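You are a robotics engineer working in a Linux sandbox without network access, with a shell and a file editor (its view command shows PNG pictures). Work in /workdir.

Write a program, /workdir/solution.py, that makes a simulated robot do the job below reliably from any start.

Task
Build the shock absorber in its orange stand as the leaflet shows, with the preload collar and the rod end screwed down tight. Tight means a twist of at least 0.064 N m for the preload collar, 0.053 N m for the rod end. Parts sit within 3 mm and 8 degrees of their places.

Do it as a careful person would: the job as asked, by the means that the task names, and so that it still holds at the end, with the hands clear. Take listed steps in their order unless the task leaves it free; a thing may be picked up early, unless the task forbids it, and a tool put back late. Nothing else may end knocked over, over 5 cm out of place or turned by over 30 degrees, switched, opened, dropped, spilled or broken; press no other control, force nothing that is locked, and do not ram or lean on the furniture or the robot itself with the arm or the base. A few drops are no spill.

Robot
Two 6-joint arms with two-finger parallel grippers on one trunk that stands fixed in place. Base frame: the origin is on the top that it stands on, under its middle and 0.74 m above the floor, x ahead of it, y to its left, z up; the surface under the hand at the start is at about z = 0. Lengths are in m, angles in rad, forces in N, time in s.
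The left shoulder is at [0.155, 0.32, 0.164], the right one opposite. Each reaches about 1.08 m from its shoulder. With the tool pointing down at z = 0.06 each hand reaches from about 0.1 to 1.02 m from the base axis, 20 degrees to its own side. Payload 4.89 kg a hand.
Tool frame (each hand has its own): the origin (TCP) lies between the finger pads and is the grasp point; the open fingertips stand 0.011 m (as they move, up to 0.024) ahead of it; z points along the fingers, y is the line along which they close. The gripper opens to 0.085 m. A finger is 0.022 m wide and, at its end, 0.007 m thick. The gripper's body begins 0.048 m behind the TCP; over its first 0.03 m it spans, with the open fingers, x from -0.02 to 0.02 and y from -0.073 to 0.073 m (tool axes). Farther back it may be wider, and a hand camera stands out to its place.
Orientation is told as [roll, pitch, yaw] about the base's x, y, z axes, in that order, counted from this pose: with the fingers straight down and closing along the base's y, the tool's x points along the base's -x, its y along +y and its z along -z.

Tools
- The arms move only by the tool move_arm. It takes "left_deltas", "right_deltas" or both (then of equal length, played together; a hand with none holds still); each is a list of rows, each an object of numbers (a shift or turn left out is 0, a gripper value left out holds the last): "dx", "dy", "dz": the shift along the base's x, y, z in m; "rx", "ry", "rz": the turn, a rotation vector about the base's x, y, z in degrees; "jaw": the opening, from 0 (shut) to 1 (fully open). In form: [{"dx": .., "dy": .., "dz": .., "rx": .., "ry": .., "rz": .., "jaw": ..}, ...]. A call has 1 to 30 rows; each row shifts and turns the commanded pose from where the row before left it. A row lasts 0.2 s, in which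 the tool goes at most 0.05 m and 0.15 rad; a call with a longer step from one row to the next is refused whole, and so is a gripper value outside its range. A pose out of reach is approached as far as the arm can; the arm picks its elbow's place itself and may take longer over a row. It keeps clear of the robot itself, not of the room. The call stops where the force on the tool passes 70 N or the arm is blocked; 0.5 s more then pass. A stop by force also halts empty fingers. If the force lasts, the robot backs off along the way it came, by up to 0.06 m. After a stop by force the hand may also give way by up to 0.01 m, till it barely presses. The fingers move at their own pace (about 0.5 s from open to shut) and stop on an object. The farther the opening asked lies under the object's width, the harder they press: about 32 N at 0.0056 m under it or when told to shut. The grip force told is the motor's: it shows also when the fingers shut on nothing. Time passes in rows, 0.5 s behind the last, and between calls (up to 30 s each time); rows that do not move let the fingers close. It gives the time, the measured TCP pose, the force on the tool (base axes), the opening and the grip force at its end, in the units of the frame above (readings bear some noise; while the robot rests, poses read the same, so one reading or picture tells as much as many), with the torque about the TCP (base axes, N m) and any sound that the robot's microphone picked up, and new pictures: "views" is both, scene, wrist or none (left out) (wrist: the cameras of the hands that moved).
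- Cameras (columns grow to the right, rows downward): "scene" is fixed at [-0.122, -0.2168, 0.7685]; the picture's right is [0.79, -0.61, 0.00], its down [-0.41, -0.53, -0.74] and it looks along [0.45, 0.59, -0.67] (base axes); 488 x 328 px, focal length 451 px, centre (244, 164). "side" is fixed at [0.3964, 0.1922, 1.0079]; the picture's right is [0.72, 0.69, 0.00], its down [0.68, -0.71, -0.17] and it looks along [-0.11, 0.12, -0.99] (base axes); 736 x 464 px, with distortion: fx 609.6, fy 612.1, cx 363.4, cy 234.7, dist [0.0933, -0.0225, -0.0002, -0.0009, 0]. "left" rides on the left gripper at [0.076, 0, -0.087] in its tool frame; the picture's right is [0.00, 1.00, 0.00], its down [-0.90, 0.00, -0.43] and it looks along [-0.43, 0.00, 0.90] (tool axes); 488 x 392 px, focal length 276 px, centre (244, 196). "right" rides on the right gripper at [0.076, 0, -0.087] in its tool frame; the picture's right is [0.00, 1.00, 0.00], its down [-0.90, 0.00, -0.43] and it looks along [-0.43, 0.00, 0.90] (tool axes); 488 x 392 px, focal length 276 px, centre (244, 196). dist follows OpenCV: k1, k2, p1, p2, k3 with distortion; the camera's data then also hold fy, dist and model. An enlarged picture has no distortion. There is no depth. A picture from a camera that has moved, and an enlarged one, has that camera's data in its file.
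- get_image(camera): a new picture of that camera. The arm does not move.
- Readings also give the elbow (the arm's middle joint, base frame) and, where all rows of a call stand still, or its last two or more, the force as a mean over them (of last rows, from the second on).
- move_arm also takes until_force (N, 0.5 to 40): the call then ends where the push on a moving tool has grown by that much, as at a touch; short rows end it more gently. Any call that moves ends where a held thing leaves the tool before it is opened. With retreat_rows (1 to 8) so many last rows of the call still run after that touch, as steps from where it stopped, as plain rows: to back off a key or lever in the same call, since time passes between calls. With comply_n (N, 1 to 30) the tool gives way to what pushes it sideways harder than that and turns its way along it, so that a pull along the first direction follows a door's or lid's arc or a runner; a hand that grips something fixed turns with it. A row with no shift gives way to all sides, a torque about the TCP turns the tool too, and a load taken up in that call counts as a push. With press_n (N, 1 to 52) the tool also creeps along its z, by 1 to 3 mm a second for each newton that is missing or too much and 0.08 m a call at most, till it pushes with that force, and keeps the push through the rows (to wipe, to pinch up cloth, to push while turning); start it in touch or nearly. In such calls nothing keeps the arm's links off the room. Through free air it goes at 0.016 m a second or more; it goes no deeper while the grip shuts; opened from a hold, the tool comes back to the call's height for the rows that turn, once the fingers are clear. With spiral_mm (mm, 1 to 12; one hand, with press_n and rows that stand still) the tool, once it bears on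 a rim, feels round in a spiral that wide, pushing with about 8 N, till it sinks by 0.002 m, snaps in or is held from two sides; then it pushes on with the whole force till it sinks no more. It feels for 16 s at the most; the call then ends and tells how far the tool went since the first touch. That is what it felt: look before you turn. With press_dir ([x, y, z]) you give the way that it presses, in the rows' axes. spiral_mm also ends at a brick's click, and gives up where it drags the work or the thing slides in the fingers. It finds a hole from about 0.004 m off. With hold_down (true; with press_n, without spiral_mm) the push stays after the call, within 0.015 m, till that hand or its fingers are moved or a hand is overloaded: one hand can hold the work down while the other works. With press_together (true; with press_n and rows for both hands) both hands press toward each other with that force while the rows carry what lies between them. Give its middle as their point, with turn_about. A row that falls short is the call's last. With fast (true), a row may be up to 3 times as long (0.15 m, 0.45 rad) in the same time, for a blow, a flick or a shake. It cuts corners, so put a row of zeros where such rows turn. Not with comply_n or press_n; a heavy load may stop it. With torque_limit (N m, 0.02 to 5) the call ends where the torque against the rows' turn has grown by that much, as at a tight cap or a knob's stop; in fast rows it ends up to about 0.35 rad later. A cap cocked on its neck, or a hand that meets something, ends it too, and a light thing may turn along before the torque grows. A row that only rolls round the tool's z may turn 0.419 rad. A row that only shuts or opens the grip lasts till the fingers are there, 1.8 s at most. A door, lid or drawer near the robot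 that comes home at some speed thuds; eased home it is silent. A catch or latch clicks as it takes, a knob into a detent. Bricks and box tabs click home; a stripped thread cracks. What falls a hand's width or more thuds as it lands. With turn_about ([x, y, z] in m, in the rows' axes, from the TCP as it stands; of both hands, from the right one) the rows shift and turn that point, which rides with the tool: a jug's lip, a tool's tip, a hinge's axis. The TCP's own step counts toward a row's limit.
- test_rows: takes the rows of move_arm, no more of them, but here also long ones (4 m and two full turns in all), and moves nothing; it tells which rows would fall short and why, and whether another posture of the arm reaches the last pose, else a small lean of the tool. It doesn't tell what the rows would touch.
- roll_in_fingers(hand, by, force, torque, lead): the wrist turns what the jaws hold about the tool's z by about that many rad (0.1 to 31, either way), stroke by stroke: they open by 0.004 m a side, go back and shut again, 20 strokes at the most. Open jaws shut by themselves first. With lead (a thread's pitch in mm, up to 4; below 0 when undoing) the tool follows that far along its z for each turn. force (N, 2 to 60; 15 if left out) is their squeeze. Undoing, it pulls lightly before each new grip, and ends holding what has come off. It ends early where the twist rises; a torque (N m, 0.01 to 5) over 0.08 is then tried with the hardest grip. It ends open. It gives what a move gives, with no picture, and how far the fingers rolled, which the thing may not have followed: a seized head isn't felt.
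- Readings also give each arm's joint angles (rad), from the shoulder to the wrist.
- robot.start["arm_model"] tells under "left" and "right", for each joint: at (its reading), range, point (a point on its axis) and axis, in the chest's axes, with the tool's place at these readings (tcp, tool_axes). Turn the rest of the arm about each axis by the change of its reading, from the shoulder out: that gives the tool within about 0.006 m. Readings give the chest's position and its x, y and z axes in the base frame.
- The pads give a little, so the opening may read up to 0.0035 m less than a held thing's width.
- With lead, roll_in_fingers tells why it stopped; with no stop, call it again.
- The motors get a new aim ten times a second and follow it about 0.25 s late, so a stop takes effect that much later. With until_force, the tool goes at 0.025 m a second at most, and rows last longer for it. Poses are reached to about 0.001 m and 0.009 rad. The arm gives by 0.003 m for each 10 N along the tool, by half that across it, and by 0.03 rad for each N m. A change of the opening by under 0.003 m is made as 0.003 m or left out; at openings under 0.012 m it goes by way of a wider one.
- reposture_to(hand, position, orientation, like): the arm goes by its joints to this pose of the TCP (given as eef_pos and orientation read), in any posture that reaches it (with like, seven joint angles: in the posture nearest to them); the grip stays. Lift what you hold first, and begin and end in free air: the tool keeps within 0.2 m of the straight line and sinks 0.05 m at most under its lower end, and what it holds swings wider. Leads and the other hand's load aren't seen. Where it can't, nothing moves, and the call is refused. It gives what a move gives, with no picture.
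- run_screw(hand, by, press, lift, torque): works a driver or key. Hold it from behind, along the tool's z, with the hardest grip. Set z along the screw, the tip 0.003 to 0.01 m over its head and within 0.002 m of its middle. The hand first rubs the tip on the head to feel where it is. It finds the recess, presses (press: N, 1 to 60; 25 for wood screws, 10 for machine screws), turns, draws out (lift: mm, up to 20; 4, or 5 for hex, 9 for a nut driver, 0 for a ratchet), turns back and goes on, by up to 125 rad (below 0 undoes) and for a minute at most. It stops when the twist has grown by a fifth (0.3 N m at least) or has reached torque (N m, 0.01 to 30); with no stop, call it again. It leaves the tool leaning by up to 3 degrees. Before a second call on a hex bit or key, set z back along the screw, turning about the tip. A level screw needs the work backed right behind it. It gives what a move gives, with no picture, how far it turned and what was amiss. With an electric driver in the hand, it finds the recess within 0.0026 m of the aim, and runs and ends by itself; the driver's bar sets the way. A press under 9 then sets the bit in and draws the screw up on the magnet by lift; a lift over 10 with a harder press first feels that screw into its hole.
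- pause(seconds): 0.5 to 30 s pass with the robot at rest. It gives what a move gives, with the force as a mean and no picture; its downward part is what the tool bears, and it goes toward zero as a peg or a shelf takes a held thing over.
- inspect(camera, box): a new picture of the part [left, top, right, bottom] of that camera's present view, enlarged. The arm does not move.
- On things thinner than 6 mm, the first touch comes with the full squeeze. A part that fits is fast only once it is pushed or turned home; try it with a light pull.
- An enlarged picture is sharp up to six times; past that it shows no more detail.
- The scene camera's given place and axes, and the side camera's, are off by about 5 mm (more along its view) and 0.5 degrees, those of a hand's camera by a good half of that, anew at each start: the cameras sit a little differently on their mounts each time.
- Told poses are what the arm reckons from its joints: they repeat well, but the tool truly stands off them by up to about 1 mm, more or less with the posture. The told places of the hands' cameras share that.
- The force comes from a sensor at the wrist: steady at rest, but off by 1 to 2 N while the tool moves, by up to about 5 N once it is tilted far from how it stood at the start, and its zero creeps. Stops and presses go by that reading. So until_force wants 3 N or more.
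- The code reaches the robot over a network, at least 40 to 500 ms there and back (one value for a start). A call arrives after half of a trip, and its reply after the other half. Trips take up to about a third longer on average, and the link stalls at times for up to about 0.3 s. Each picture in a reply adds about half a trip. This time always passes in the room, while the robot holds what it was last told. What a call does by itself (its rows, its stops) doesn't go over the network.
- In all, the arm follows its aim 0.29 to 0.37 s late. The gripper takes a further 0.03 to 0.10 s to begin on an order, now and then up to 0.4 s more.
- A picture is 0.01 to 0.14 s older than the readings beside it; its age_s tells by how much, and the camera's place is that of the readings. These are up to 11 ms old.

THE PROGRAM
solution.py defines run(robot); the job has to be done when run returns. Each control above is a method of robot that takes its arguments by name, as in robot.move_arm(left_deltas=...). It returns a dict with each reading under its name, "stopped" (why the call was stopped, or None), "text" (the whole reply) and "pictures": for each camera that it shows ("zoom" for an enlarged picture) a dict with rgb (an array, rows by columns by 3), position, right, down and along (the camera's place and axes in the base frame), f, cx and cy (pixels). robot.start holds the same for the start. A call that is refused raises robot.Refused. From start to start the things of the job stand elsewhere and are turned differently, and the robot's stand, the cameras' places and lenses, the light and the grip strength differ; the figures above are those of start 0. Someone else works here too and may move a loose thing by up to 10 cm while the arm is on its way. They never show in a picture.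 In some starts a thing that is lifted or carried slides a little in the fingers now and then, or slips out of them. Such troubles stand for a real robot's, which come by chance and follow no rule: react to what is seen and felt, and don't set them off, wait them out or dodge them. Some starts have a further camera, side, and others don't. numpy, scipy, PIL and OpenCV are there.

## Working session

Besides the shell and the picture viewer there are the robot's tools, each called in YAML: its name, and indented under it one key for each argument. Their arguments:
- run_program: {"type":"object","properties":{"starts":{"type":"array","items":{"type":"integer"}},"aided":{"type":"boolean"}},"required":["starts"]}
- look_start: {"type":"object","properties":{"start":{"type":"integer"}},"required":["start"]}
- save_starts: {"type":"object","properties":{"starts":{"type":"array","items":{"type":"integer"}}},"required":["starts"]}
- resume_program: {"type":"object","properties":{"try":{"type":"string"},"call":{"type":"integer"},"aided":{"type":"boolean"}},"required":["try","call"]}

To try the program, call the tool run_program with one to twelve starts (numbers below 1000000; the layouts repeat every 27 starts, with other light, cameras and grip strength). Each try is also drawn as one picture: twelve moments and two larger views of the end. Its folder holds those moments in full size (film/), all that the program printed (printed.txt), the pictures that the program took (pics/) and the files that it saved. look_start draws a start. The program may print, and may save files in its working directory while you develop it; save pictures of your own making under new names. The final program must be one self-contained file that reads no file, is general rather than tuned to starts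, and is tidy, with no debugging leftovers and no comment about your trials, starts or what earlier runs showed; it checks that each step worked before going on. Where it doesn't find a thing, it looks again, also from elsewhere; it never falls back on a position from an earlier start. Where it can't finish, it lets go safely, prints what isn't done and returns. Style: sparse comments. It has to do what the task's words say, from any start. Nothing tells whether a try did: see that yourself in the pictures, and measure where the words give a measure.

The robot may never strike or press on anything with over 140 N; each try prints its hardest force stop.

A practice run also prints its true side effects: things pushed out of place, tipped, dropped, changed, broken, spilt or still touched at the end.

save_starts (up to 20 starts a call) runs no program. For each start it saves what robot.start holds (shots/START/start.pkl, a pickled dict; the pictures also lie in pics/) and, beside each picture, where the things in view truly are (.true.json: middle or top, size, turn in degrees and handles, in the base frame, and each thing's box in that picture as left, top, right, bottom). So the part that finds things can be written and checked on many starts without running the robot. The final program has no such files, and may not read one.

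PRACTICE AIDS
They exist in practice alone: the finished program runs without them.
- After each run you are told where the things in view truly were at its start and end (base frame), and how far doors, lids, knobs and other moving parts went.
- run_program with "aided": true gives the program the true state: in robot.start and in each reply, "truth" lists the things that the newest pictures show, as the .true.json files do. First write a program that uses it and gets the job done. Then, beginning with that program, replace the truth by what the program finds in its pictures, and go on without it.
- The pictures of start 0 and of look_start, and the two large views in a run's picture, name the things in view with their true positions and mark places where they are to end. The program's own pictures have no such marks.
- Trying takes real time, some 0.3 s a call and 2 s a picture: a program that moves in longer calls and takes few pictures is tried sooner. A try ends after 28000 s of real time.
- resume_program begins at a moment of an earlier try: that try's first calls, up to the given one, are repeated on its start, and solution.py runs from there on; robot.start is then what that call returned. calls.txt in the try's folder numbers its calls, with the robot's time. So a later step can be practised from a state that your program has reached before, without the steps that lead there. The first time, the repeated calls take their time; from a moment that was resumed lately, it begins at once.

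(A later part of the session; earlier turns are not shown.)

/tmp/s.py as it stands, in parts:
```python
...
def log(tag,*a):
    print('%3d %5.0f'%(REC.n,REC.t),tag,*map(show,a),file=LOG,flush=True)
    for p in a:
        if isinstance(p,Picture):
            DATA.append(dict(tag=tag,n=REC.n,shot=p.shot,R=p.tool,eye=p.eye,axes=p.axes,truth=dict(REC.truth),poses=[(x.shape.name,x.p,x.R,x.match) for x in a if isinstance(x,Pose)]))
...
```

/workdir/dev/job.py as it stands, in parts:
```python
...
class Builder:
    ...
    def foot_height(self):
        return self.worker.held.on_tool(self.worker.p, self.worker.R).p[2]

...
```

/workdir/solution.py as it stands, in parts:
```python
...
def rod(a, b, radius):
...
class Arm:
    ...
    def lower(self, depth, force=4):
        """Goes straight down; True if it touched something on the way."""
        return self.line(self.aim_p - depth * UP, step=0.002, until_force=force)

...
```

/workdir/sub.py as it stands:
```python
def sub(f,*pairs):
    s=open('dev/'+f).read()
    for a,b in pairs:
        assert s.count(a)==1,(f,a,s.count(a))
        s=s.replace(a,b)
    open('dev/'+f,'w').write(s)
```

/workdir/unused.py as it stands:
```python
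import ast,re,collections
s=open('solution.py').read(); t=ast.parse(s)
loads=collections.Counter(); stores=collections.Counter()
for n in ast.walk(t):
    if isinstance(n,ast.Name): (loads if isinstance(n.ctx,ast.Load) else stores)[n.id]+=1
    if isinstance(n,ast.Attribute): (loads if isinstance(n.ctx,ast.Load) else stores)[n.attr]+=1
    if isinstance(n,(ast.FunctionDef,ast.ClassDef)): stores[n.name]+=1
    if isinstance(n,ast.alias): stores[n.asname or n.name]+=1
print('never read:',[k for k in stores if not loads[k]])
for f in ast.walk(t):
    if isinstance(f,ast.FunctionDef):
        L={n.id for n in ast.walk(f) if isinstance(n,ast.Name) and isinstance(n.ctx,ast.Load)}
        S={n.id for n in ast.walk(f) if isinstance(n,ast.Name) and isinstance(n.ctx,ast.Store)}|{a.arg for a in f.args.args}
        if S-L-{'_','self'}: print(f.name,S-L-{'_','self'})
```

```bash
cd /workdir && sed -n 1260,1601p solution.py; python3 -c "
import numpy as np
print(np.zeros(0).reshape(-1,2))"
```

```text
        places = [at for at in places if min(solid(at) for solid in taken) > 0.05]
        margins = np.where(np.arange(len(balls)) < FINGERTIP_BALLS, 0.001, 0.006)
        for at in sorted(places, key=lambda at: apart(at, arm.p)):
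            for heading in sorted(HEADINGS[::2], key=lambda h: level(h + np.pi / 2) @ arm.R[:, 1]):
                R = tool_axes(heading, tilt)
                part = arm.held.on_tool(np.zeros(3), R)
                p = at - part.middle
                p[2] = -min(part.foot(), (balls[:, :3] @ R[2] - balls[:, 3] - margins).min())
                if space.room_along([(p + z * UP, R) for z in (0, 0.03, HOVER)], close=True) <= 0:
                    continue
                if not any(self.useful_grasps(resting(shape, at, unit(part.axis * ([1, 1, 0] if lies(part) else UP))))):
                    if lies(part):
                        continue
                    break
                if self.go(arm, [(p + HOVER * UP, R)], dip=HOVER):
                    arm.line(p + 0.014 * UP)
                    arm.lower(0.014)
                    self.release(arm)
                    table.spots[shape] = [(1.0, at)]
                    arm.rise_to(arm.aim_p[2] + HOVER, 0.01)
                    return
        raise Trouble('there is no open place to set it down')

    def fetch(self, shape):
        """Picks the part up for the stack, or else moves or turns it to make that possible; True if it is held."""
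        part, flat = self.find(shape)
        for low in (True, False):
            for grasp in chain(self.useful_grasps(part, low) if flat else (), self.shifting_grasps(part, low)):
                p, R = grasp_pose(part, grasp.heading, grasp.tilt, grasp.offset)
                if self.untried(part, grasp) and self.go(grasp.arm, [(p + HOVER * UP, R)], grasp.jaw, dip=HOVER):
                    self.pick(part, grasp)
                    if grasp.end is not None:
                        self.set_down(grasp.arm, grasp.end)
                    return grasp.end is None
        self.tried = []
        raise Trouble('the fingers cannot get round it')

    # on the stack

    def measure_held(self, least=0.0):
        """Sees where the part now sits in the fingers, heeding only a shift of at least so much."""
        arm, shape = self.worker, self.worker.held.shape
        if not arm.grips(shape.width):
            raise Trouble('the fingers no longer hold it square')
        part = arm.held.on_tool(arm.p, arm.R)
        edges = Edges(arm.look(part.middle, 0.045), shape.colour)
        shifts, spins = np.split(np.kron(np.eye(2), edges.picture.axes.T), 2)
        if shape is ROD_END:
            seen = match(edges, [part], 0.009, np.array([shifts[0], FREE[2]]))
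            seen = part.moved((seen.p - part.p) * UP) if seen.match > WEAK_MATCH else part
        else:
            seen = match(edges, [part], 0.008, np.vstack([shifts, spins[:2 * (shape is BUMP_STOP)]]))
        if seen.match > WEAK_MATCH and np.linalg.norm(seen.p - part.p) >= least:
            arm.held = seen.in_tool(arm.p, arm.R)

    def upright_pose(self, point, heading):
        """The tool pose that holds the part upright with its foot at a point."""
        held = self.worker.held
        R = tool_axes(heading, np.arctan2(held.axis[0], -held.axis[2]))
        R = turn(np.cross(R @ held.axis, UP)) @ R
        return point - R @ held.p, R

    def foot_height(self):
        return self.worker.held.on_tool(self.worker.p, self.worker.R).p[2]

    def lower_on(self, nudge, heading, lowest):
        """Lowers the held part over the rod; True if it touched before its foot got that low."""
        arm = self.worker
        arm.settle(*self.upright_pose(self.rod + nudge + 0.006 * UP, heading))
        touched = arm.lower(self.rod[2] + 0.006 - lowest)
        return touched

    def lift_off(self):
        arm = self.worker
        arm.rise_to(arm.aim_p[2] + self.rod[2] + 0.006 - self.foot_height(), 0.006)

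    def slip_on(self):
        """Lowers a ring over the rod until it rests on the stack, or is far enough on to slide home."""
        arm, shape, heading = self.worker, self.worker.held.shape, self.heading
        home = self.rod[2] - 0.006 if shape in (BUMP_STOP, SEAT) else shape.seat + 0.007
        self.travel(arm, self.upright_pose(self.rod + 0.03 * UP, heading))
        self.carried = True
        for nudge in [0 * UP] * 2 + [0.0009 * level(heading + a) for a in rad([0, 180, 90, 270])]:
            arm.line(*self.upright_pose(self.rod + 0.012 * UP, heading), still=2)
            self.measure_held()
            if self.lower_on(nudge, heading, shape.seat - 0.01) and self.foot_height() < home:
                self.release(arm)
                arm.rise_to(0.165)
                return
            self.lift_off()
        raise Trouble('it would not go over the rod')

    def rod_end_heading(self):
        """A heading for setting the rod end down, such that its eye comes parallel as it comes tight."""
        arm = self.worker
        space, roll = self.space(arm, [], load=arm.held), np.pi / 2 * (abs(arm.held.R[1, 1]) > 0.7)
        for turns, half in product(sorted(np.arange(0.25, 0.6, 0.02), key=lambda t: abs(t - 0.42)), (0, np.pi)):
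            self.bore = self.eye_heading + 2 * np.pi * turns + half
            heading = self.bore + roll
            p, R = self.upright_pose(self.rod + 0.03 * UP, heading)
            poses = [(p, R), (p - 0.035 * UP, R), (p - 0.03 * UP - 0.05 * R[:, 2], R)]
            if space.room_along(poses) > 0 and self.go(arm, [(p, R)], dip=0.035):
                return heading
        raise Trouble('there is no room to set it on the rod')

    def start_rod_end(self):
        """Feels for the rod's tip with the rod end's rim, then tries place after place until it sinks on."""
        arm, heading = self.worker, self.rod_end_heading()
        self.carried = True
        along, aside = level(heading), level(heading + np.pi / 2)
        grid = [(2 * i + j % 2, 1.6 * j) for i in range(-4, 4) for j in (0, 1, -1)]
        grid += [(1.1, 0), (-1.1, 0), (0, 0.9), (0, -0.9)]
        grid.sort(key=lambda at: np.hypot(at[0] / 2.5, at[1] / 0.9))
        arm.line(*self.upright_pose(self.rod + 0.008 * UP, heading), still=2)
        self.measure_held()
        rim = None
        for x, y in [(0, 4)] + grid[:21]:
            touched = self.lower_on((x * along + y * aside) / 1000, heading, ROD_END.seat - 0.004)
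            self.measure_held(0.0012)
            if rim is None and touched:
                rim = np.clip(self.foot_height(), self.rod[2] - 0.0003, self.rod[2] + 0.002)
            if touched and self.foot_height() < rim - 0.0016:
                self.release(arm)
                arm.line(arm.aim_p - 0.05 * arm.aim_R[:, 2])
                return
            self.lift_off()
        raise Trouble('it would not go over the rod')

    def on_stack(self, shape, elsewhere=False):
        """The part's pose on the rod as seen from aside, or None if it is not there."""
        arm, table, top = self.worker, self.table, self.table.stack_top
        table.stack_top = max(top, shape.seat + shape.height + 0.001)
        at = np.r_[self.rod[:2], max(shape.seat, 0.08) + shape.height / 2]
        poses = view_poses(arm.side, at, 0.22, [55], HEADINGS[::3])
        if shape is ROD_END:
            poses = [(p, R) for p, R in poses if abs((p + R @ CAMERA_AT - at) @ level(self.bore)) > 0.1]
        if elsewhere:
            poses = [(p, R) for p, R in poses if apart(p + R @ CAMERA_AT, arm.p + arm.R @ CAMERA_AT) > 0.1]
        if not self.go(arm, poses):
            raise Trouble('the stack cannot be seen')
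        body = [post(self.rod, 0.009, 0.081), post(self.rod, 0.006, 0.09)]
        edges = Edges(arm.look(at, 0.06 if shape is ROD_END else 0.11), shape.colour, body)
        freedom = np.array([np.r_[unit(np.cross(edges.picture.axes[:, 2], UP)), 0, 0, 0], FREE[2], FREE[5]])
        lowest = shape.seat - (0.005 if shape in (COLLAR, ROD_END) else 0.001)
        yaws = self.bore + rad(np.arange(0, 180, 15)) if shape is ROD_END else [0]
        guesses = [Pose(shape, np.r_[self.rod[:2], z], turn(yaw * UP))
                   for z in np.arange(lowest, 0.137, 0.002) for yaw in yaws]
        enough = 0.36 if shape.colour in ('white', 'black') else 0.25
        seen = match(edges, guesses, 0.002, freedom, 8)
        if seen.match < enough and shape in (COLLAR, SHORT_SPRING, COUPLER, LONG_SPRING):
            askew = [pose.moved(0 * UP, 0.35 * level(a)) for pose in guesses[2::3] for a in HEADINGS[::4]]
            seen = match(edges, askew, 0.008, np.vstack([freedom, FREE[3:5]]), 8)
            seen.match -= 0.05
        if seen.match < enough or seen.p[2] < lowest - 0.0025:
            table.stack_top = top
            return None
        return seen

    def take_off(self, part):
        """Takes a part that hangs too high or askew off the rod, and back to the table."""
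        arm, shape = self.worker, part.shape
        part = Pose(shape, np.r_[self.rod[:2], part.middle[2] - shape.height / 2])
        self.travel(arm, self.over_rod(self.heading, 0.17), shape.width + 0.018)
        self.take(arm, part, *grasp_pose(part, self.heading, TILT), loosely=True)
        self.recover()

    def tighten_collar(self):
        """Screws the collar down in swings of the tilted hand, until it has borne a firm twist twice."""
        arm = self.worker

        def pose(heading):
            return self.over_rod(heading, COLLAR.seat + 0.001 - 0.001 * min(self.turns, 4))

        def swing(start, stop):
            return [pose(h) for h in np.linspace(start, stop, int(abs(stop - start) / 0.13) + 2)[1:]]

        self.plan_swing()
        for half in self.swing * np.array([0.5, 0.4, 0.3, 0.2]):
            first, last = self.heading + half, self.heading - half
            if self.go(arm, [self.over_rod(first)], 0.04) and arm.can_follow([pose(first)] + swing(first, last)):
                break
        else:
            raise Trouble('there is no room to turn it')
        if arm.line(*pose(first), step=0.01, until_force=8):
            raise Trouble('the fingers came down on something')
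        stopped, firm = False, 0
        while self.turns < 5.5:
            arm.grip(COLLAR.width - 0.008)
            if not arm.grips(COLLAR.width):
                raise Trouble('the fingers did not close on it')
            feeling = stopped or self.turns > 3.9
            if feeling:  # the pads slip more easily at some angles than at others, so these short swings vary
                stopped = arm.play(swing(first, max(last, first - rad(RANDOM.uniform(18, 38)))))
            else:
                stopped = arm.play(swing(first, last), torque_limit=0.22)
            turned = wrap(first - bearing(arm.R[:, 0]) - half) + half
            self.turns += turned / 2 / np.pi
            twist = arm.let_go_twist(0.04)
            firm += feeling and twist > TIGHT
            if firm >= (2 if self.turns > 3.7 else 5):
                arm.rise_to(0.165)
                return
            arm.play(swing(first - turned, first))
        self.turns = 4.0
        raise Trouble('it did not come tight')

    def tighten_rod_end(self, part):
        """Turns the rod end by the flats of its eye, stopping only where the eye is parallel to the lower one."""
        arm = self.worker
        if abs(part.R[:, 1] @ level(self.bore)) < np.cos(rad(25)):
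            self.bore = bearing(part.R[:, 1])

        def pose(heading, lift=0.0):
            return fingers_at(np.r_[self.rod[:2], 0.15 + lift - 0.0007 * min(self.turns, 6.5)], heading, 0, 0.007)

        def swing(start, stop):
            arm.play([pose(h) for h in np.linspace(start, stop, int(abs(stop - start) / 0.14) + 2)[1:]])

        space = self.space(arm, [], 0.022)
        ends = self.eye_heading + rad([90, -90]) - rad(2)  # the body turns by that much in its stand
        end = max(ends, key=lambda e: space.room_along([pose(e + a) for a in np.linspace(0, np.pi, 13)]))
        start = end + (self.bore + np.pi / 2 - end) % np.pi
        self.travel(arm, pose(start, 0.04), 0.022)
        arm.settle(*pose(start, 0.014))
        if arm.lower(0.014):
            raise Trouble('the fingers came down on it')
        while self.turns < 7.2:
            arm.grip(0)
            if not 0.004 < arm.width < 0.009:
                raise Trouble('the fingers did not close on its eye')
            self.turns += (start - end) / 2 / np.pi
            swing(start, end)
            twist, self.bore = arm.let_go_twist(0.022), self.eye_heading
            if twist > TIGHT and self.turns > 5:
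                arm.line(*pose(end, 0.05))
                return
            start = end + np.pi
            swing(end, start)
        self.turns = 6.0
        raise Trouble('it did not come tight')

    # the steps

    def recover(self):
        """Gets the hand clear; what it still holds goes back on the table."""
        arm = self.active
        if arm.held and not arm.grips(arm.width):
            arm.held = None
        if not arm.held:
            arm.grip(min(max(arm.jaw, arm.width + 0.009), MAX_JAW))
        arm.rise_to(0.2 if apart(arm.p, self.rod) < 0.05 else 0.1, 0.01)
        if arm.held:
            part = arm.held.on_tool(arm.p, arm.R)
            tilt = np.arctan2(arm.R[2, 0], -arm.R[2, 2])
            self.set_down(arm, rad(53) if part.shape is ROD_END and not lies(part) else tilt)

    def get_clear(self):
        """Recovers; failing that, puts down what the hand holds right where it is."""
        for _ in range(2):
            try:
                return self.recover()
            except Trouble as trouble:
                print(f'getting clear: {trouble}')
        arm = self.active
        if arm.held:
            arm.lower(arm.p[2])
            self.release(arm)
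        arm.rise_to(0.2)

    def prepare(self):
        self.table.stand = self.find_stand()
        self.worker = self.arms['left' if self.table.stand.p[1] < 0 else 'right']
        self.rod = np.r_[self.table.stand.p[:2], ROD_TIP.seat]
        self.map_table()
        self.plan_swing()
        self.calibrate()
        self.eye_heading = self.bore = bearing(self.table.stand.R[:, 0])
        return True

    def advance(self, shape):
        """Takes the next step with a part; True once it sits on the stack and, if it has a thread, is tight."""
        threaded = shape in (COLLAR, ROD_END)
        part = self.on_stack(shape) if self.carried else None
        if part is None:
            self.carried = False
            if self.fetch(shape):
                self.turns = 0.0
                (self.start_rod_end if shape is ROD_END else self.slip_on)()
            return False
        if shape is not ROD_END and (part.p[2] > shape.seat + (0.005 if threaded else 0.0032) or part.axis[2] < 0.98):
            self.take_off(part)
            return False
        if threaded:
            if not self.turns:
                self.loose_height = max(part.p[2], shape.seat)
            if shape is COLLAR:
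                self.tighten_collar()
            else:
                self.tighten_rod_end(part)
            looks = (self.on_stack(shape, elsewhere) for elsewhere in (False, True))
            if not any(seen and seen.p[2] < self.loose_height - 0.001 for seen in looks):
                raise Trouble('it has not gone down its thread')
        del self.table.spots[shape]
        self.carried = False
        return True

    def persist(self, name, step, tries):
        """Repeats a step until it is done, getting the hand clear after each mishap."""
        upset, losses = False, 0
        for _ in range(tries):
            try:
                if upset:
                    self.get_clear()
                upset = False
                if step():
                    return
            except Trouble as trouble:
                print(f'{name}: {trouble}')
                upset, losses = True, losses + isinstance(trouble, Lost)
                self.carried |= isinstance(trouble, Lost)
                if losses > 1:
                    break
        raise Trouble(f'gave up on the {name}')

    def build(self):
        self.persist('stand', self.prepare, 3)
        for shape in PARTS:
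            self.persist(shape.name, lambda: self.advance(shape), 24)


def run(robot):
    builder = Builder(robot)
    try:
        builder.build()
        print('The shock absorber is built.')
    except Trouble as trouble:
        print(f'Not done, {trouble}. Still to fit: {", ".join(shape.name for shape in builder.table.spots)}.')
    try:
        builder.get_clear()
        builder.park(builder.active)
    except Trouble as trouble:
        print(f'The arm stays where it is: {trouble}')
[]
```

```bash
cd /workdir && grep -n -A7 "def lower_on" dev/job.py; grep -n -B1 -A1 "log(" dev/*.py | grep -E "^dev/(job|arm|core|chart|shape|pic)" | head -120; cat fin.sh; cat last.sh
```

```text
488:    def lower_on(self, nudge, heading, lowest):
489-        """Lowers the held part over the rod; True if it touched before its foot got that low."""
490-        arm = self.worker
491-        arm.settle(*self.upright_pose(self.rod + nudge + 0.006 * UP, heading))
492-        touched = arm.lower(self.rod[2] + 0.006 - lowest)
493-        log('lowered', touched, nudge, self.foot_height(), arm.held.shape.seat)
494-        return touched
495-
dev/arm.py-44-        text = self.ask('test_rows', **{self.side + '_deltas': rows})['text']
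dev/arm.py:45:        log('ORACLE', text[:200]) if 'fall short' in text else None
dev/arm.py-46-        return 'fall short' not in text
dev/arm.py-110-                if aside.any():
dev/arm.py:111:                    log('ASIDE', aside)
dev/arm.py-112-                    self.line(self.aim_p + aside)
dev/chart.py-48-    def strength(self, colour):
dev/chart.py:49:        ratio = np.log((self.rgb + 8.0) / self.ground).astype(np.float32)
dev/chart.py-50-        spread, high = np.ptp(self.rgb, axis=-1), self.rgb.max(-1)
dev/chart.py-83-        after = np.minimum(ndimage.maximum_filter1d(light, 5, axis=0, origin=-2), beyond)
dev/chart.py:84:        step = np.log(after[4:] / before[:-4]) * cv2.erode(self.seen.astype(np.uint8), np.ones((9, 3)))[2:-2]
dev/chart.py-85-        P = self.P[2:-2][(step > 0.2) & (step == ndimage.maximum_filter1d(step, 15, axis=0))][::2]
dev/job.py-148-        elif room.min() > min(room[0], 0) - 0.02:
dev/job.py:149:            log('REPOSTURE', arm.side, room[::10])
dev/job.py-150-            arm.reposture(Q_PARK)
dev/job.py-168-            way = on_the_way.path(arm.q, q)
dev/job.py:169:            log('NOPATH', p, q) if not way else None
dev/job.py-170-            probes = [(p + y * R[:, 1], R) for y in shifts]
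dev/job.py-202-                    stand = match(Edges(arm.look(at, 0.15), STAND.colour), guesses, 0.025, FREE[[0, 1, 2, 5]])
dev/job.py:203:                    log('stand', stand)
dev/job.py-204-                    if stand.match > WEAK_MATCH:
dev/job.py-222-        foot = leaflet_foot(edge[(np.abs(edge - at - [0.2, 0, 0]) < [0.15, 0.46, 1]).all(1)])
dev/job.py:223:        log('leaflet', foot)
dev/job.py-224-        if not foot:
dev/job.py-245-        self.swing = min(rad(10) * (count - 1), np.pi)
dev/job.py:246:        log('swing', self.worker.side, np.degrees(self.heading), np.degrees(self.swing), count)
dev/job.py-247-
dev/job.py-259-                seen = match(Edges(picture, CAP.colour), [cap], 0.018)
dev/job.py:260:                log('cap', seen, picture)
dev/job.py-261-                if seen.match > FAIR_MATCH:
dev/job.py-276-        x = optimize.least_squares(misses, x, loss='soft_l1').x / 1000
dev/job.py:277:        log('lens', x * 1000, misses(x * 1000)[:-9] * 0.4)
dev/job.py-278-        arm.lens, self.rod = x[:6], np.r_[cap.p[:2] + x[6:8], ROD_TIP.seat]
dev/job.py-284-        tip = match(Edges(arm.look(self.rod, 0.03), ROD_TIP.colour), [Pose(ROD_TIP, self.rod)], 0.003)
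dev/job.py:285:        log('stand', self.table.stand, tip)
dev/job.py-286-        if tip.match > FAIR_MATCH:
dev/job.py-299-                part, flat = identify(edges, shape, at, table.plate())
dev/job.py:300:                log('peer', part, flat, edges.picture)
dev/job.py-301-                return (part, flat) if part.match > FAIR_MATCH else None
dev/job.py-387-        arm.grip(part.shape.jaw)
dev/job.py:388:        log('grip', arm.width, arm.squeeze, arm.p - p)
dev/job.py-389-        if not arm.grips(arm.width if loosely and lies(part) else part.shape.width, 0.009 if loosely else 0.0045):
dev/job.py-397-        seen = match(edges, [part], 0.01)
dev/job.py:398:        log('hover', seen, edges.picture)
dev/job.py-399-        coils = lies(part) and shape in SPRINGS
dev/job.py-434-                if self.go(arm, [(p + HOVER * UP, R)], dip=HOVER):
dev/job.py:435:                    log('set down', at, np.degrees([heading, tilt]), part.axis, p[2] + part.foot())
dev/job.py-436-                    arm.line(p + 0.014 * UP)
dev/job.py-450-                if self.untried(part, grasp) and self.go(grasp.arm, [(p + HOVER * UP, R)], grasp.jaw, dip=HOVER):
dev/job.py:451:                    log('grasp', grasp.arm.side, low, np.degrees(grasp[1:3]), grasp.offset, grasp.end and np.degrees(grasp.end))
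dev/job.py-452-                    self.pick(part, grasp)
dev/job.py-473-            seen = match(edges, [part], 0.008, np.vstack([shifts, spins[:2 * (shape is BUMP_STOP)]]))
dev/job.py:474:        log('held', seen, edges.picture, part)
dev/job.py-475-        if seen.match > WEAK_MATCH and np.linalg.norm(seen.p - part.p) >= least:
dev/job.py-492-        touched = arm.lower(self.rod[2] + 0.006 - lowest)
dev/job.py:493:        log('lowered', touched, nudge, self.foot_height(), arm.held.shape.seat)
dev/job.py-494-        return touched
dev/job.py-525-            if space.room_along(poses) > 0 and self.go(arm, [(p, R)], dip=0.035):
dev/job.py:526:                log('rod end heading', turns, np.degrees(heading))
dev/job.py-527-                return heading
dev/job.py-545-                rim = np.clip(self.foot_height(), self.rod[2] - 0.0003, self.rod[2] + 0.002)
dev/job.py:546:            log('foot', self.foot_height(), rim)
dev/job.py-547-            if touched and self.foot_height() < rim - 0.0016:
dev/job.py-574-        seen = match(edges, guesses, 0.002, freedom, 8)
dev/job.py:575:        log('stack', seen, edges.picture, seen.p[2] - shape.seat)
dev/job.py-576-        if seen.match < enough and shape in (COLLAR, SHORT_SPRING, COUPLER, LONG_SPRING):
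dev/job.py-579-            seen.match -= 0.05
dev/job.py:580:            log('askew', seen, edges.picture)
dev/job.py-581-        if seen.match < enough or seen.p[2] < lowest - 0.0025:
dev/job.py-625-            twist = arm.let_go_twist(0.04)
dev/job.py:626:            log('collar', round(self.turns, 2), stopped, np.degrees(turned).round(), feeling, round(twist, 2))
dev/job.py-627-            firm += feeling and twist > TIGHT
dev/job.py-661-            twist, self.bore = arm.let_go_twist(0.022), self.eye_heading
dev/job.py:662:            log('rod end', round(self.turns, 2), round(twist, 3))
dev/job.py-663-            if twist > TIGHT and self.turns > 5:
dev/job.py-747-                print(f'{name}: {trouble}')
dev/job.py:748:                log('TROUBLE', trouble)
dev/job.py-749-                upset, losses = True, losses + isinstance(trouble, Lost)
dev/shape.py-135-        self.picture, self.hiding = picture, hiding
dev/shape.py:136:        light = np.log(picture.rgb.astype(np.float32) + 12)
dev/shape.py-137-        sharp = cv2.GaussianBlur(light, (0, 0), 1.3) - 0.8 * cv2.GaussianBlur(light, (0, 0), 4)
dev/shape.py-272-
dev/shape.py:273:    log('identify', shape.name, np.round([f[0].match for f in fits], 2), np.round([merit(f) for f in fits], 2))
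dev/shape.py-274-    part, flat = max(fits, key=merit)
#!/bin/bash
cd /workdir/dev; cat core.py pic.py chart.py shape.py arm.py job.py | grep -vE '^\s*log\(' > ../solution.py; cd ..; python3 -m py_compile solution.py; python3 -m pyflakes solution.py 2>/dev/null; grep -n "log(" solution.py | grep -v np.log; awk 'length>120{print FILENAME": "FNR": "length}' solution.py; wc solution.py
#!/bin/bash
ls -d /workdir/runs/* | tail -${1:-1} | head -1
```

```bash
cd /workdir && python3 - <<'E'
from sub import sub
sub('job.py',("""        touched = arm.lower(self.rod[2] + 0.006 - lowest)
        log('lowered', touched, nudge, self.foot_height(), arm.held.shape.seat)
        return touched
""","""        return arm.lower(self.rod[2] + 0.006 - lowest)
"""))
E
./fin.sh && python3 unused.py && mkdir -p old/dev_069 && cp dev/{core,pic,chart,shape,arm,job,hook}.py old/dev_069/ && cp solution.py old/dev_069/solution_final.py && md5sum solution.py; cat mont.py
```

```text
 1600  9673 78082 solution.py
never read: ['run', '__init__', '_']
52cc0db22d272730567a147a3c45ab65  solution.py
import sys
from PIL import Image
# usage: mont.py out cols scale files...   (suffix @180 rotates)
out,cols,sc=sys.argv[1],int(sys.argv[2]),float(sys.argv[3])
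ims=[]
for f in sys.argv[4:]:
    rot=0
    if '@' in f: f,rot=f.split('@'); rot=int(rot)
    im=Image.open(f).convert('RGB').rotate(rot,expand=True)
    ims.append(im.resize((int(im.width*sc),int(im.height*sc)),Image.LANCZOS))
w=max(i.width for i in ims);h=max(i.height for i in ims)
M=Image.new('RGB',(w*cols,h*((len(ims)+cols-1)//cols)))
for k,i in enumerate(ims): M.paste(i,((k%cols)*w,(k//cols)*h))
M.save(out)
```

run_program:
  starts: [159,160,161,163,164,165,166,167,168,169,170,171]

```text
start 159: the program ran to its end; ended at 889 s after 482 calls; force stops 0; side effects: none; picture: runs/069_start159/film.png
truly, at the start (base frame, m): short spring middle [0.215, 0.121, 0.009], turned 94.0 degrees; spring coupler middle [0.098, 0.244, 0.007], turned -52.0 degrees; bump stop middle [0.164, 0.285, 0.007], turned -145.0 degrees; long spring middle [0.171, 0.202, 0.023], turned 77.0 degrees; spring seat middle [0.177, 0.333, 0.006], turned 69.0 degrees; preload collar middle [0.306, 0.434, 0.006], turned -103.0 degrees; rod end middle [0.209, 0.259, 0.005], turned 27.0 degrees; leaflet middle [0.553, 0.359, 0.133], turned -83.0 degrees; shock body middle [0.25, 0.32, 0.075], turned -90.0 degrees; peg stand middle [0.31, 0.13, 0.009], turned -90.0 degrees; gearbox cover middle [0.325, -0.128, 0.016], turned -87.0 degrees; bearing rack middle [0.205, -0.13, 0.009], turned -90.0 degrees
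truly, at the end (base frame, m): short spring middle [0.25, 0.32, 0.058], turned 33.0 degrees; spring coupler middle [0.25, 0.32, 0.07], turned -77.0 degrees; bump stop middle [0.25, 0.32, 0.099], turned -118.0 degrees; long spring middle [0.25, 0.32, 0.096], turned 32.0 degrees; spring seat middle [0.25, 0.32, 0.122], turned 33.0 degrees; preload collar middle [0.25, 0.32, 0.047], turned -80.0 degrees; rod end middle [0.213, 0.339, 0.006], turned -94.0 degrees
rod end: it slipped out of the fingers
rod end: it is no longer where it was seen
rod end: the fingers cannot get round it
rod end: the fingers cannot get round it
rod end: the fingers cannot get round it
rod end: the fingers cannot get round it
rod end: the fingers cannot get round it
rod end: the fingers cannot get round it
rod end: the fingers cannot get round it
rod end: the fingers cannot get round it
rod end: the fingers cannot get round it
rod end: the fingers cannot get round it
rod end: the fingers cannot get round it
rod end: the fingers cannot get round it
rod end: the fingers cannot get round it
rod end: the fingers cannot get round it
rod end: the fingers cannot get round it
rod end: the fingers cannot get round it
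rod end: the fingers cannot get round it
rod end: the fingers cannot get round it
rod end: the fingers cannot get round it
rod end: the fingers cannot get round it
rod end: the fingers cannot get round it
rod end: the fingers cannot get round it
Not done, gave up on the rod end. Still to fit: rod end.

start 160: the program ran to its end; ended at 855 s after 458 calls; force stops 0; side effects: none; picture: runs/069_start160/film.png
truly, at the start (base frame, m): short spring middle [0.247, 0.095, 0.009], turned 138.0 degrees; spring coupler middle [0.345, 0.5, 0.007], turned 137.0 degrees; bump stop middle [0.378, 0.283, 0.007], turned -165.0 degrees; long spring middle [0.164, 0.303, 0.023], turned -164.0 degrees; spring seat middle [0.308, 0.091, 0.006], turned 70.0 degrees; preload collar middle [0.418, 0.469, 0.006], turned 68.0 degrees; rod end middle [0.423, 0.215, 0.005], turned 146.0 degrees; gearbox cover middle [0.325, -0.078, 0.016], turned -87.0 degrees; skate bearing middle [0.226, -0.038, 0.017], turned -90.0 degrees; peg stand middle [0.31, 0.18, 0.009], turned -90.0 degrees; skate bearing middle [0.226, -0.08, 0.017], turned -90.0 degrees; skate bearing middle [0.184, -0.038, 0.017], turned -90.0 degrees; skate bearing middle [0.226, -0.122, 0.017], turned -90.0 degrees; skate bearing middle [0.184, -0.08, 0.017], turned -90.0 degrees; bearing rack middle [0.205, -0.08, 0.009], turned -90.0 degrees; shock body middle [0.25, 0.37, 0.075], turned -90.0 degrees
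truly, at the end (base frame, m): short spring middle [0.25, 0.37, 0.058], turned 59.0 degrees; spring coupler middle [0.25, 0.37, 0.07], turned 121.0 degrees; bump stop middle [0.25, 0.37, 0.099], turned -30.0 degrees; long spring middle [0.25, 0.37, 0.096], turned 180.0 degrees; spring seat middle [0.25, 0.37, 0.121], turned -9.0 degrees; preload collar middle [0.25, 0.37, 0.046], turned 116.0 degrees; rod end middle [0.25, 0.37, 0.141], turned 90.0 degrees
spring coupler: the fingers did not close on it
The shock absorber is built.

start 161: the program ran to its end; ended at 812 s after 474 calls; force stops 0; side effects: none; picture: runs/069_start161/film.png
truly, at the start (base frame, m): short spring middle [0.416, 0.28, 0.009], turned -141.0 degrees; spring coupler middle [0.3, 0.242, 0.007], turned -29.0 degrees; bump stop middle [0.338, 0.504, 0.007], turned 25.0 degrees; long spring middle [0.24, 0.285, 0.023], turned -2.0 degrees; spring seat middle [0.317, 0.075, 0.006], turned -82.0 degrees; preload collar middle [0.389, 0.348, 0.006], turned -102.0 degrees; rod end middle [0.325, 0.435, 0.005], turned 11.0 degrees; peg stand middle [0.36, 0.13, 0.009], turned -90.0 degrees; gearbox cover middle [0.375, -0.128, 0.016], turned -87.0 degrees; skate bearing middle [0.276, -0.088, 0.017], turned -90.0 degrees; skate bearing middle [0.234, -0.088, 0.017], turned -90.0 degrees; skate bearing middle [0.276, -0.13, 0.017], turned -90.0 degrees; shock body middle [0.3, 0.32, 0.075], turned -90.0 degrees; skate bearing middle [0.234, -0.13, 0.017], turned -90.0 degrees; bearing rack middle [0.255, -0.13, 0.009], turned -90.0 degrees; skate bearing middle [0.276, -0.172, 0.017], turned -90.0 degrees
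truly, at the end (base frame, m): short spring middle [0.3, 0.32, 0.058], turned -152.0 degrees; spring coupler middle [0.3, 0.32, 0.07], turned -50.0 degrees; bump stop middle [0.3, 0.32, 0.099], turned 52.0 degrees; long spring middle [0.3, 0.32, 0.096], turned 17.0 degrees; spring seat middle [0.3, 0.32, 0.121], turned -152.0 degrees; preload collar middle [0.3, 0.32, 0.046], turned -75.0 degrees; rod end middle [0.3, 0.32, 0.141], turned 91.0 degrees
The shock absorber is built.

start 163: the program ran to its end; ended at 787 s after 404 calls; force stops 0; side effects: none; picture: runs/069_start163/film.png
truly, at the start (base frame, m): short spring middle [0.204, 0.198, 0.009], turned -9.0 degrees; spring coupler middle [0.191, 0.343, 0.007], turned 35.0 degrees; bump stop middle [0.094, 0.249, 0.007], turned -74.0 degrees; long spring middle [0.376, 0.332, 0.023], turned 156.0 degrees; spring seat middle [0.172, 0.046, 0.006], turned -1.0 degrees; preload collar middle [0.245, 0.111, 0.006], turned 142.0 degrees; rod end middle [0.306, 0.353, 0.005], turned 64.0 degrees; leaflet middle [0.53, 0.405, 0.133], turned -89.0 degrees; peg stand middle [0.31, 0.08, 0.009], turned -90.0 degrees; shock body middle [0.25, 0.27, 0.075], turned -90.0 degrees; gearbox cover middle [0.325, -0.178, 0.016], turned -87.0 degrees; skate bearing middle [0.226, -0.138, 0.017], turned -90.0 degrees; bearing rack middle [0.205, -0.18, 0.009], turned -90.0 degrees
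truly, at the end (base frame, m): short spring middle [0.25, 0.27, 0.058], turned -15.0 degrees; spring coupler middle [0.25, 0.27, 0.07], turned -31.0 degrees; bump stop middle [0.25, 0.27, 0.099], turned -89.0 degrees; long spring middle [0.249, 0.27, 0.096], turned -171.0 degrees; spring seat middle [0.25, 0.27, 0.121], turned -69.0 degrees; preload collar middle [0.25, 0.27, 0.046], turned 95.0 degrees; rod end middle [0.25, 0.27, 0.141], turned 90.0 degrees
The shock absorber is built.

start 164: the program ran to its end; ended at 954 s after 468 calls; force stops 0; side effects: none; picture: runs/069_start164/film.png
truly, at the start (base frame, m): short spring middle [0.412, -0.295, 0.009], turned -180.0 degrees; spring coupler middle [0.21, -0.1, 0.007], turned 160.0 degrees; bump stop middle [0.243, -0.208, 0.007], turned 27.0 degrees; long spring middle [0.261, 0.084, 0.023], turned 160.0 degrees; spring seat middle [0.094, -0.065, 0.006], turned 105.0 degrees; preload collar middle [0.358, -0.157, 0.006], turned -23.0 degrees; rod end middle [0.306, -0.282, 0.005], turned -32.0 degrees; leaflet middle [0.595, -0.08, 0.133], turned -98.0 degrees; shock body middle [0.3, -0.13, 0.075], turned -90.0 degrees; leaflet middle [0.619, -0.82, 0.133], turned -90.0 degrees; gearbox cover middle [0.375, -0.578, 0.016], turned -87.0 degrees; peg stand middle [0.36, -0.32, 0.009], turned -90.0 degrees; skate bearing middle [0.276, -0.622, 0.017], turned -90.0 degrees; skate bearing middle [0.276, -0.58, 0.017], turned -90.0 degrees; skate bearing middle [0.276, -0.538, 0.017], turned -90.0 degrees; bearing rack middle [0.255, -0.58, 0.009], turned -90.0 degrees
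truly, at the end (base frame, m): short spring middle [0.3, -0.13, 0.058], turned -71.0 degrees; spring coupler middle [0.3, -0.13, 0.07], turned -151.0 degrees; bump stop middle [0.3, -0.13, 0.099], turned 23.0 degrees; long spring middle [0.3, -0.131, 0.096], turned 138.0 degrees; spring seat middle [0.3, -0.13, 0.121], turned -177.0 degrees; preload collar middle [0.3, -0.13, 0.046], turned -56.0 degrees; rod end middle [0.3, -0.13, 0.141], turned -90.0 degrees
spring seat: it slipped out of the fingers
rod end: the fingers did not close on it
The shock absorber is built.

start 165: the program ran to its end; ended at 785 s after 422 calls; force stops 0; side effects: none; picture: runs/069_start165/film.png
truly, at the start (base frame, m): short spring middle [0.374, 0.23, 0.009], turned -121.0 degrees; spring coupler middle [0.452, 0.263, 0.007], turned 108.0 degrees; bump stop middle [0.271, 0.219, 0.007], turned 48.0 degrees; long spring middle [0.186, 0.126, 0.023], turned -132.0 degrees; spring seat middle [0.415, 0.083, 0.006], turned 102.0 degrees; preload collar middle [0.297, 0.474, 0.006], turned -66.0 degrees; rod end middle [0.256, 0.35, 0.005], turned 48.0 degrees; peg stand middle [0.36, 0.08, 0.009], turned -90.0 degrees; shock body middle [0.3, 0.27, 0.075], turned -90.0 degrees; skate bearing middle [0.276, -0.138, 0.017], turned -90.0 degrees; gearbox cover middle [0.375, -0.178, 0.016], turned -87.0 degrees; skate bearing middle [0.234, -0.138, 0.017], turned -90.0 degrees; skate bearing middle [0.276, -0.18, 0.017], turned -90.0 degrees
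truly, at the end (base frame, m): short spring middle [0.3, 0.27, 0.058], turned -177.0 degrees; spring coupler middle [0.3, 0.27, 0.07], turned 111.0 degrees; bump stop middle [0.3, 0.27, 0.099], turned 102.0 degrees; long spring middle [0.3, 0.271, 0.096], turned -170.0 degrees; spring seat middle [0.3, 0.27, 0.121], turned 55.0 degrees; preload collar middle [0.3, 0.27, 0.046], turned -74.0 degrees; rod end middle [0.3, 0.27, 0.141], turned -90.0 degrees
long spring: it is no longer where it was seen
The shock absorber is built.

start 166: the program ran to its end; ended at 903 s after 441 calls; force stops 0; side effects: none; picture: runs/069_start166/film.png
truly, at the start (base frame, m): short spring middle [0.288, -0.125, 0.009], turned 17.0 degrees; spring coupler middle [0.297, 0.099, 0.007], turned 158.0 degrees; bump stop middle [0.32, 0.027, 0.007], turned 12.0 degrees; long spring middle [0.454, -0.064, 0.023], turned 18.0 degrees; spring seat middle [0.494, -0.273, 0.006], turned 164.0 degrees; preload collar middle [0.23, -0.006, 0.006], turned 78.0 degrees; rod end middle [0.214, -0.117, 0.005], turned -66.0 degrees; leaflet middle [0.627, 0.112, 0.133], turned -90.0 degrees; gearbox cover middle [0.375, -0.478, 0.016], turned -87.0 degrees; leaflet middle [0.619, -0.72, 0.133], turned -90.0 degrees; skate bearing middle [0.276, -0.522, 0.017], turned -90.0 degrees; shock body middle [0.3, -0.03, 0.075], turned -90.0 degrees; bearing rack middle [0.255, -0.48, 0.009], turned -90.0 degrees
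truly, at the end (base frame, m): short spring middle [0.3, -0.03, 0.058], turned -42.0 degrees; spring coupler middle [0.3, -0.03, 0.07], turned 138.0 degrees; bump stop middle [0.3, -0.03, 0.099], turned -122.0 degrees; long spring middle [0.3, -0.031, 0.096], turned 75.0 degrees; spring seat middle [0.3, -0.03, 0.121], turned 31.0 degrees; preload collar middle [0.3, -0.03, 0.046], turned 155.0 degrees; rod end middle [0.3, -0.03, 0.141], turned -89.0 degrees
preload collar: the fingers did not close on it
The shock absorber is built.

start 167: the program ran to its end; ended at 851 s after 453 calls; force stops 0; side effects: none; picture: runs/069_start167/film.png
truly, at the start (base frame, m): short spring middle [0.437, 0.194, 0.009], turned -42.0 degrees; spring coupler middle [0.189, 0.322, 0.007], turned 16.0 degrees; bump stop middle [0.21, 0.363, 0.007], turned -67.0 degrees; long spring middle [0.237, 0.447, 0.023], turned -147.0 degrees; spring seat middle [0.274, 0.545, 0.006], turned 47.0 degrees; preload collar middle [0.254, 0.306, 0.006], turned -152.0 degrees; rod end middle [0.149, 0.065, 0.005], turned 171.0 degrees; leaflet middle [0.564, 0.465, 0.133], turned -90.0 degrees; shock body middle [0.25, 0.37, 0.075], turned -90.0 degrees; gearbox cover middle [0.325, -0.078, 0.016], turned -87.0 degrees
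truly, at the end (base frame, m): short spring middle [0.25, 0.37, 0.058], turned 159.0 degrees; spring coupler middle [0.25, 0.37, 0.07], turned 55.0 degrees; bump stop middle [0.25, 0.37, 0.099], turned -1.0 degrees; long spring middle [0.25, 0.37, 0.096], turned -178.0 degrees; spring seat middle [0.25, 0.37, 0.121], turned 55.0 degrees; preload collar middle [0.25, 0.37, 0.046], turned -145.0 degrees; rod end middle [0.25, 0.37, 0.141], turned 91.0 degrees
The shock absorber is built.

start 168: the program ran to its end; ended at 796 s after 477 calls; force stops 0; side effects: none; picture: runs/069_start168/film.png
truly, at the start (base frame, m): short spring middle [0.061, 0.169, 0.009], turned 35.0 degrees; spring coupler middle [0.259, 0.463, 0.007], turned 87.0 degrees; bump stop middle [0.161, 0.077, 0.007], turned 71.0 degrees; long spring middle [0.197, 0.552, 0.023], turned 142.0 degrees; spring seat middle [0.17, 0.262, 0.006], turned 119.0 degrees; preload collar middle [0.255, 0.206, 0.006], turned -15.0 degrees; rod end middle [0.185, 0.388, 0.005], turned 34.0 degrees; leaflet middle [0.509, 0.389, 0.133], turned -89.0 degrees; gearbox cover middle [0.325, -0.128, 0.016], turned -87.0 degrees; peg stand middle [0.31, 0.13, 0.009], turned -90.0 degrees; skate bearing middle [0.226, -0.088, 0.017], turned -90.0 degrees; shock body middle [0.25, 0.32, 0.075], turned -90.0 degrees; skate bearing middle [0.226, -0.13, 0.017], turned -90.0 degrees; skate bearing middle [0.226, -0.172, 0.017], turned -90.0 degrees; bearing rack middle [0.205, -0.13, 0.009], turned -90.0 degrees
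truly, at the end (base frame, m): short spring middle [0.25, 0.32, 0.058], turned -40.0 degrees; spring coupler middle [0.249, 0.32, 0.07], turned 91.0 degrees; bump stop middle [0.25, 0.32, 0.099], turned -2.0 degrees; long spring middle [0.25, 0.319, 0.096], turned 135.0 degrees; spring seat middle [0.25, 0.32, 0.121], turned 114.0 degrees; preload collar middle [0.25, 0.32, 0.046], turned -46.0 degrees; rod end middle [0.25, 0.32, 0.141], turned 91.0 degrees
preload collar: it slipped out of the fingers
The shock absorber is built.

start 169: the program ran to its end; ended at 1048 s after 592 calls; force stops 0; side effects: none; picture: runs/069_start169/film.png
truly, at the start (base frame, m): short spring middle [0.358, 0.087, 0.009], turned -164.0 degrees; spring coupler middle [0.177, 0.311, 0.007], turned -123.0 degrees; bump stop middle [0.215, -0.095, 0.007], turned 143.0 degrees; long spring middle [0.263, 0.315, 0.023], turned -133.0 degrees; spring seat middle [0.315, -0.059, 0.006], turned -30.0 degrees; preload collar middle [0.268, -0.005, 0.006], turned -16.0 degrees; rod end middle [0.387, 0.165, 0.005], turned 155.0 degrees; leaflet middle [0.569, 0.371, 0.133], turned -90.0 degrees; gearbox cover middle [0.375, -0.228, 0.016], turned -87.0 degrees; peg stand middle [0.36, 0.03, 0.009], turned -90.0 degrees; skate bearing middle [0.276, -0.188, 0.017], turned -90.0 degrees; skate bearing middle [0.276, -0.23, 0.017], turned -90.0 degrees; shock body middle [0.3, 0.22, 0.075], turned -90.0 degrees; skate bearing middle [0.234, -0.188, 0.017], turned -90.0 degrees; skate bearing middle [0.276, -0.272, 0.017], turned -90.0 degrees; skate bearing middle [0.234, -0.23, 0.017], turned -90.0 degrees
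truly, at the end (base frame, m): short spring middle [0.3, 0.22, 0.058], turned 120.0 degrees; spring coupler middle [0.3, 0.22, 0.07], turned -83.0 degrees; bump stop middle [0.3, 0.22, 0.099], turned 98.0 degrees; long spring middle [0.299, 0.22, 0.096], turned -161.0 degrees; spring seat middle [0.3, 0.22, 0.121], turned -87.0 degrees; preload collar middle [0.3, 0.22, 0.046], turned -19.0 degrees; rod end middle [0.3, 0.22, 0.141], turned -89.0 degrees
spring coupler: the fingers did not close on it
rod end: it would not go over the rod
The shock absorber is built.

start 170: the program ran to its end; ended at 945 s after 441 calls; force stops 0; side effects: none; picture: runs/069_start170/film.png
truly, at the start (base frame, m): short spring middle [0.348, 0.215, 0.009], turned -26.0 degrees; spring coupler middle [0.234, 0.498, 0.007], turned 132.0 degrees; bump stop middle [0.347, 0.435, 0.007], turned 113.0 degrees; long spring middle [0.158, 0.342, 0.023], turned 94.0 degrees; spring seat middle [0.303, 0.392, 0.006], turned -163.0 degrees; preload collar middle [0.129, 0.177, 0.006], turned 64.0 degrees; rod end middle [0.411, 0.236, 0.005], turned 179.0 degrees; shock body middle [0.25, 0.32, 0.075], turned -90.0 degrees; leaflet middle [0.56, 0.359, 0.133], turned -86.0 degrees; peg stand middle [0.31, 0.13, 0.009], turned -90.0 degrees; gearbox cover middle [0.325, -0.128, 0.016], turned -87.0 degrees; skate bearing middle [0.226, -0.088, 0.017], turned -90.0 degrees
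truly, at the end (base frame, m): short spring middle [0.25, 0.32, 0.058], turned -62.0 degrees; spring coupler middle [0.25, 0.32, 0.07], turned 135.0 degrees; bump stop middle [0.25, 0.32, 0.099], turned 125.0 degrees; long spring middle [0.25, 0.32, 0.096], turned 78.0 degrees; spring seat middle [0.25, 0.32, 0.121], turned -173.0 degrees; preload collar middle [0.25, 0.32, 0.046], turned -9.0 degrees; rod end middle [0.25, 0.32, 0.141], turned 90.0 degrees
The shock absorber is built.

start 171: the program ran to its end; ended at 834 s after 465 calls; force stops 0; side effects: none; picture: runs/069_start171/film.png
truly, at the start (base frame, m): short spring middle [0.279, -0.045, 0.009], turned 43.0 degrees; spring coupler middle [0.241, 0.072, 0.007], turned 107.0 degrees; bump stop middle [0.27, 0.409, 0.007], turned 66.0 degrees; long spring middle [0.24, 0.327, 0.023], turned -89.0 degrees; spring seat middle [0.419, -0.001, 0.006], turned -136.0 degrees; preload collar middle [0.245, 0.142, 0.006], turned 125.0 degrees; rod end middle [0.146, 0.211, 0.005], turned -39.0 degrees; peg stand middle [0.31, 0.03, 0.009], turned -90.0 degrees; shock body middle [0.25, 0.22, 0.075], turned -90.0 degrees; gearbox cover middle [0.325, -0.228, 0.016], turned -87.0 degrees; skate bearing middle [0.226, -0.188, 0.017], turned -90.0 degrees
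truly, at the end (base frame, m): short spring middle [0.25, 0.22, 0.058], turned -42.0 degrees; spring coupler middle [0.25, 0.219, 0.07], turned 61.0 degrees; bump stop middle [0.25, 0.22, 0.099], turned 84.0 degrees; long spring middle [0.25, 0.219, 0.096], turned -7.0 degrees; spring seat middle [0.25, 0.22, 0.121], turned 26.0 degrees; preload collar middle [0.25, 0.22, 0.046], turned 88.0 degrees; rod end middle [0.25, 0.22, 0.141], turned 90.0 degrees
The shock absorber is built.
```

```bash
cd /workdir && ls runs/069_start159 runs/069_start159/pics | tail -40; tail -60 runs/069_start159/calls.txt | cut -c1-160 | head -5; grep -n "" runs/069_start159/calls.txt | sed -n 335,400p | cut -c1-200
```

```text
472_right.json
472_right.png
473_zoom.json
473_zoom.png
479_right.json
479_right.png
480_zoom.json
480_zoom.png
485_right.json
485_right.png
486_zoom.json
486_zoom.png
491_right.json
491_right.png
492_zoom.json
492_zoom.png
498_right.json
498_right.png
499_zoom.json
499_zoom.png
504_right.json
504_right.png
505_zoom.json
505_zoom.png
510_right.json
510_right.png
511_zoom.json
511_zoom.png
517_right.json
517_right.png
518_zoom.json
518_zoom.png
523_right.json
523_right.png
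524_zoom.json
524_zoom.png
529_right.json
529_right.png
530_zoom.json
530_zoom.png
423 730.2 s get_image
424 730.6 s inspect
425 743.2 s move_arm
426 743.4 s test_rows
427 744.5 s move_arm
335:335 532.4 s test_rows
336:336 535.1 s move_arm
337:337 536.2 s move_arm
338:338 536.5 s test_rows
339:339 539.0 s move_arm
340:340 540.1 s move_arm
341:341 540.2 s get_image
342:342 540.6 s inspect
343:343 542.6 s test_rows
344:344 546.4 s move_arm
345:345 547.5 s move_arm
346:346 547.6 s inspect
347:347 549.0 s move_arm
348:348 549.1 s test_rows
349:349 550.3 s move_arm
350:350 552.0 s move_arm
351:351 552.1 s get_image
352:352 552.5 s inspect
353:353 564.3 s move_arm
354:354 564.5 s test_rows
355:355 565.6 s move_arm
356:356 566.9 s move_arm
357:357 567.0 s get_image
358:358 567.4 s inspect
359:359 579.1 s move_arm
360:360 579.3 s test_rows
361:361 580.5 s move_arm
362:362 581.8 s move_arm
363:363 581.9 s get_image
364:364 582.3 s inspect
365:365 593.9 s move_arm
366:366 594.1 s test_rows
367:367 595.2 s move_arm
368:368 596.6 s move_arm
369:369 596.7 s get_image
370:370 597.1 s inspect
371:371 608.5 s move_arm
372:372 608.9 s test_rows
373:373 610.0 s move_arm
374:374 611.4 s move_arm
375:375 611.5 s get_image
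376:376 611.8 s inspect
377:377 622.4 s move_arm
378:378 622.6 s test_rows
379:379 623.7 s move_arm
380:380 625.0 s move_arm
381:381 625.1 s get_image
382:382 625.5 s inspect
383:383 637.7 s move_arm
384:384 637.9 s test_rows
385:385 638.8 s move_arm
386:386 640.1 s move_arm
387:387 640.2 s get_image
388:388 640.7 s inspect
389:389 652.3 s move_arm
390:390 652.5 s test_rows
391:391 653.6 s move_arm
392:392 655.1 s move_arm
393:393 655.2 s get_image
394:394 655.6 s inspect
395:395 667.4 s move_arm
396:396 667.6 s test_rows
397:397 668.5 s move_arm
398:398 669.9 s move_arm
399:399 670.0 s get_image
400:400 670.4 s inspect
```

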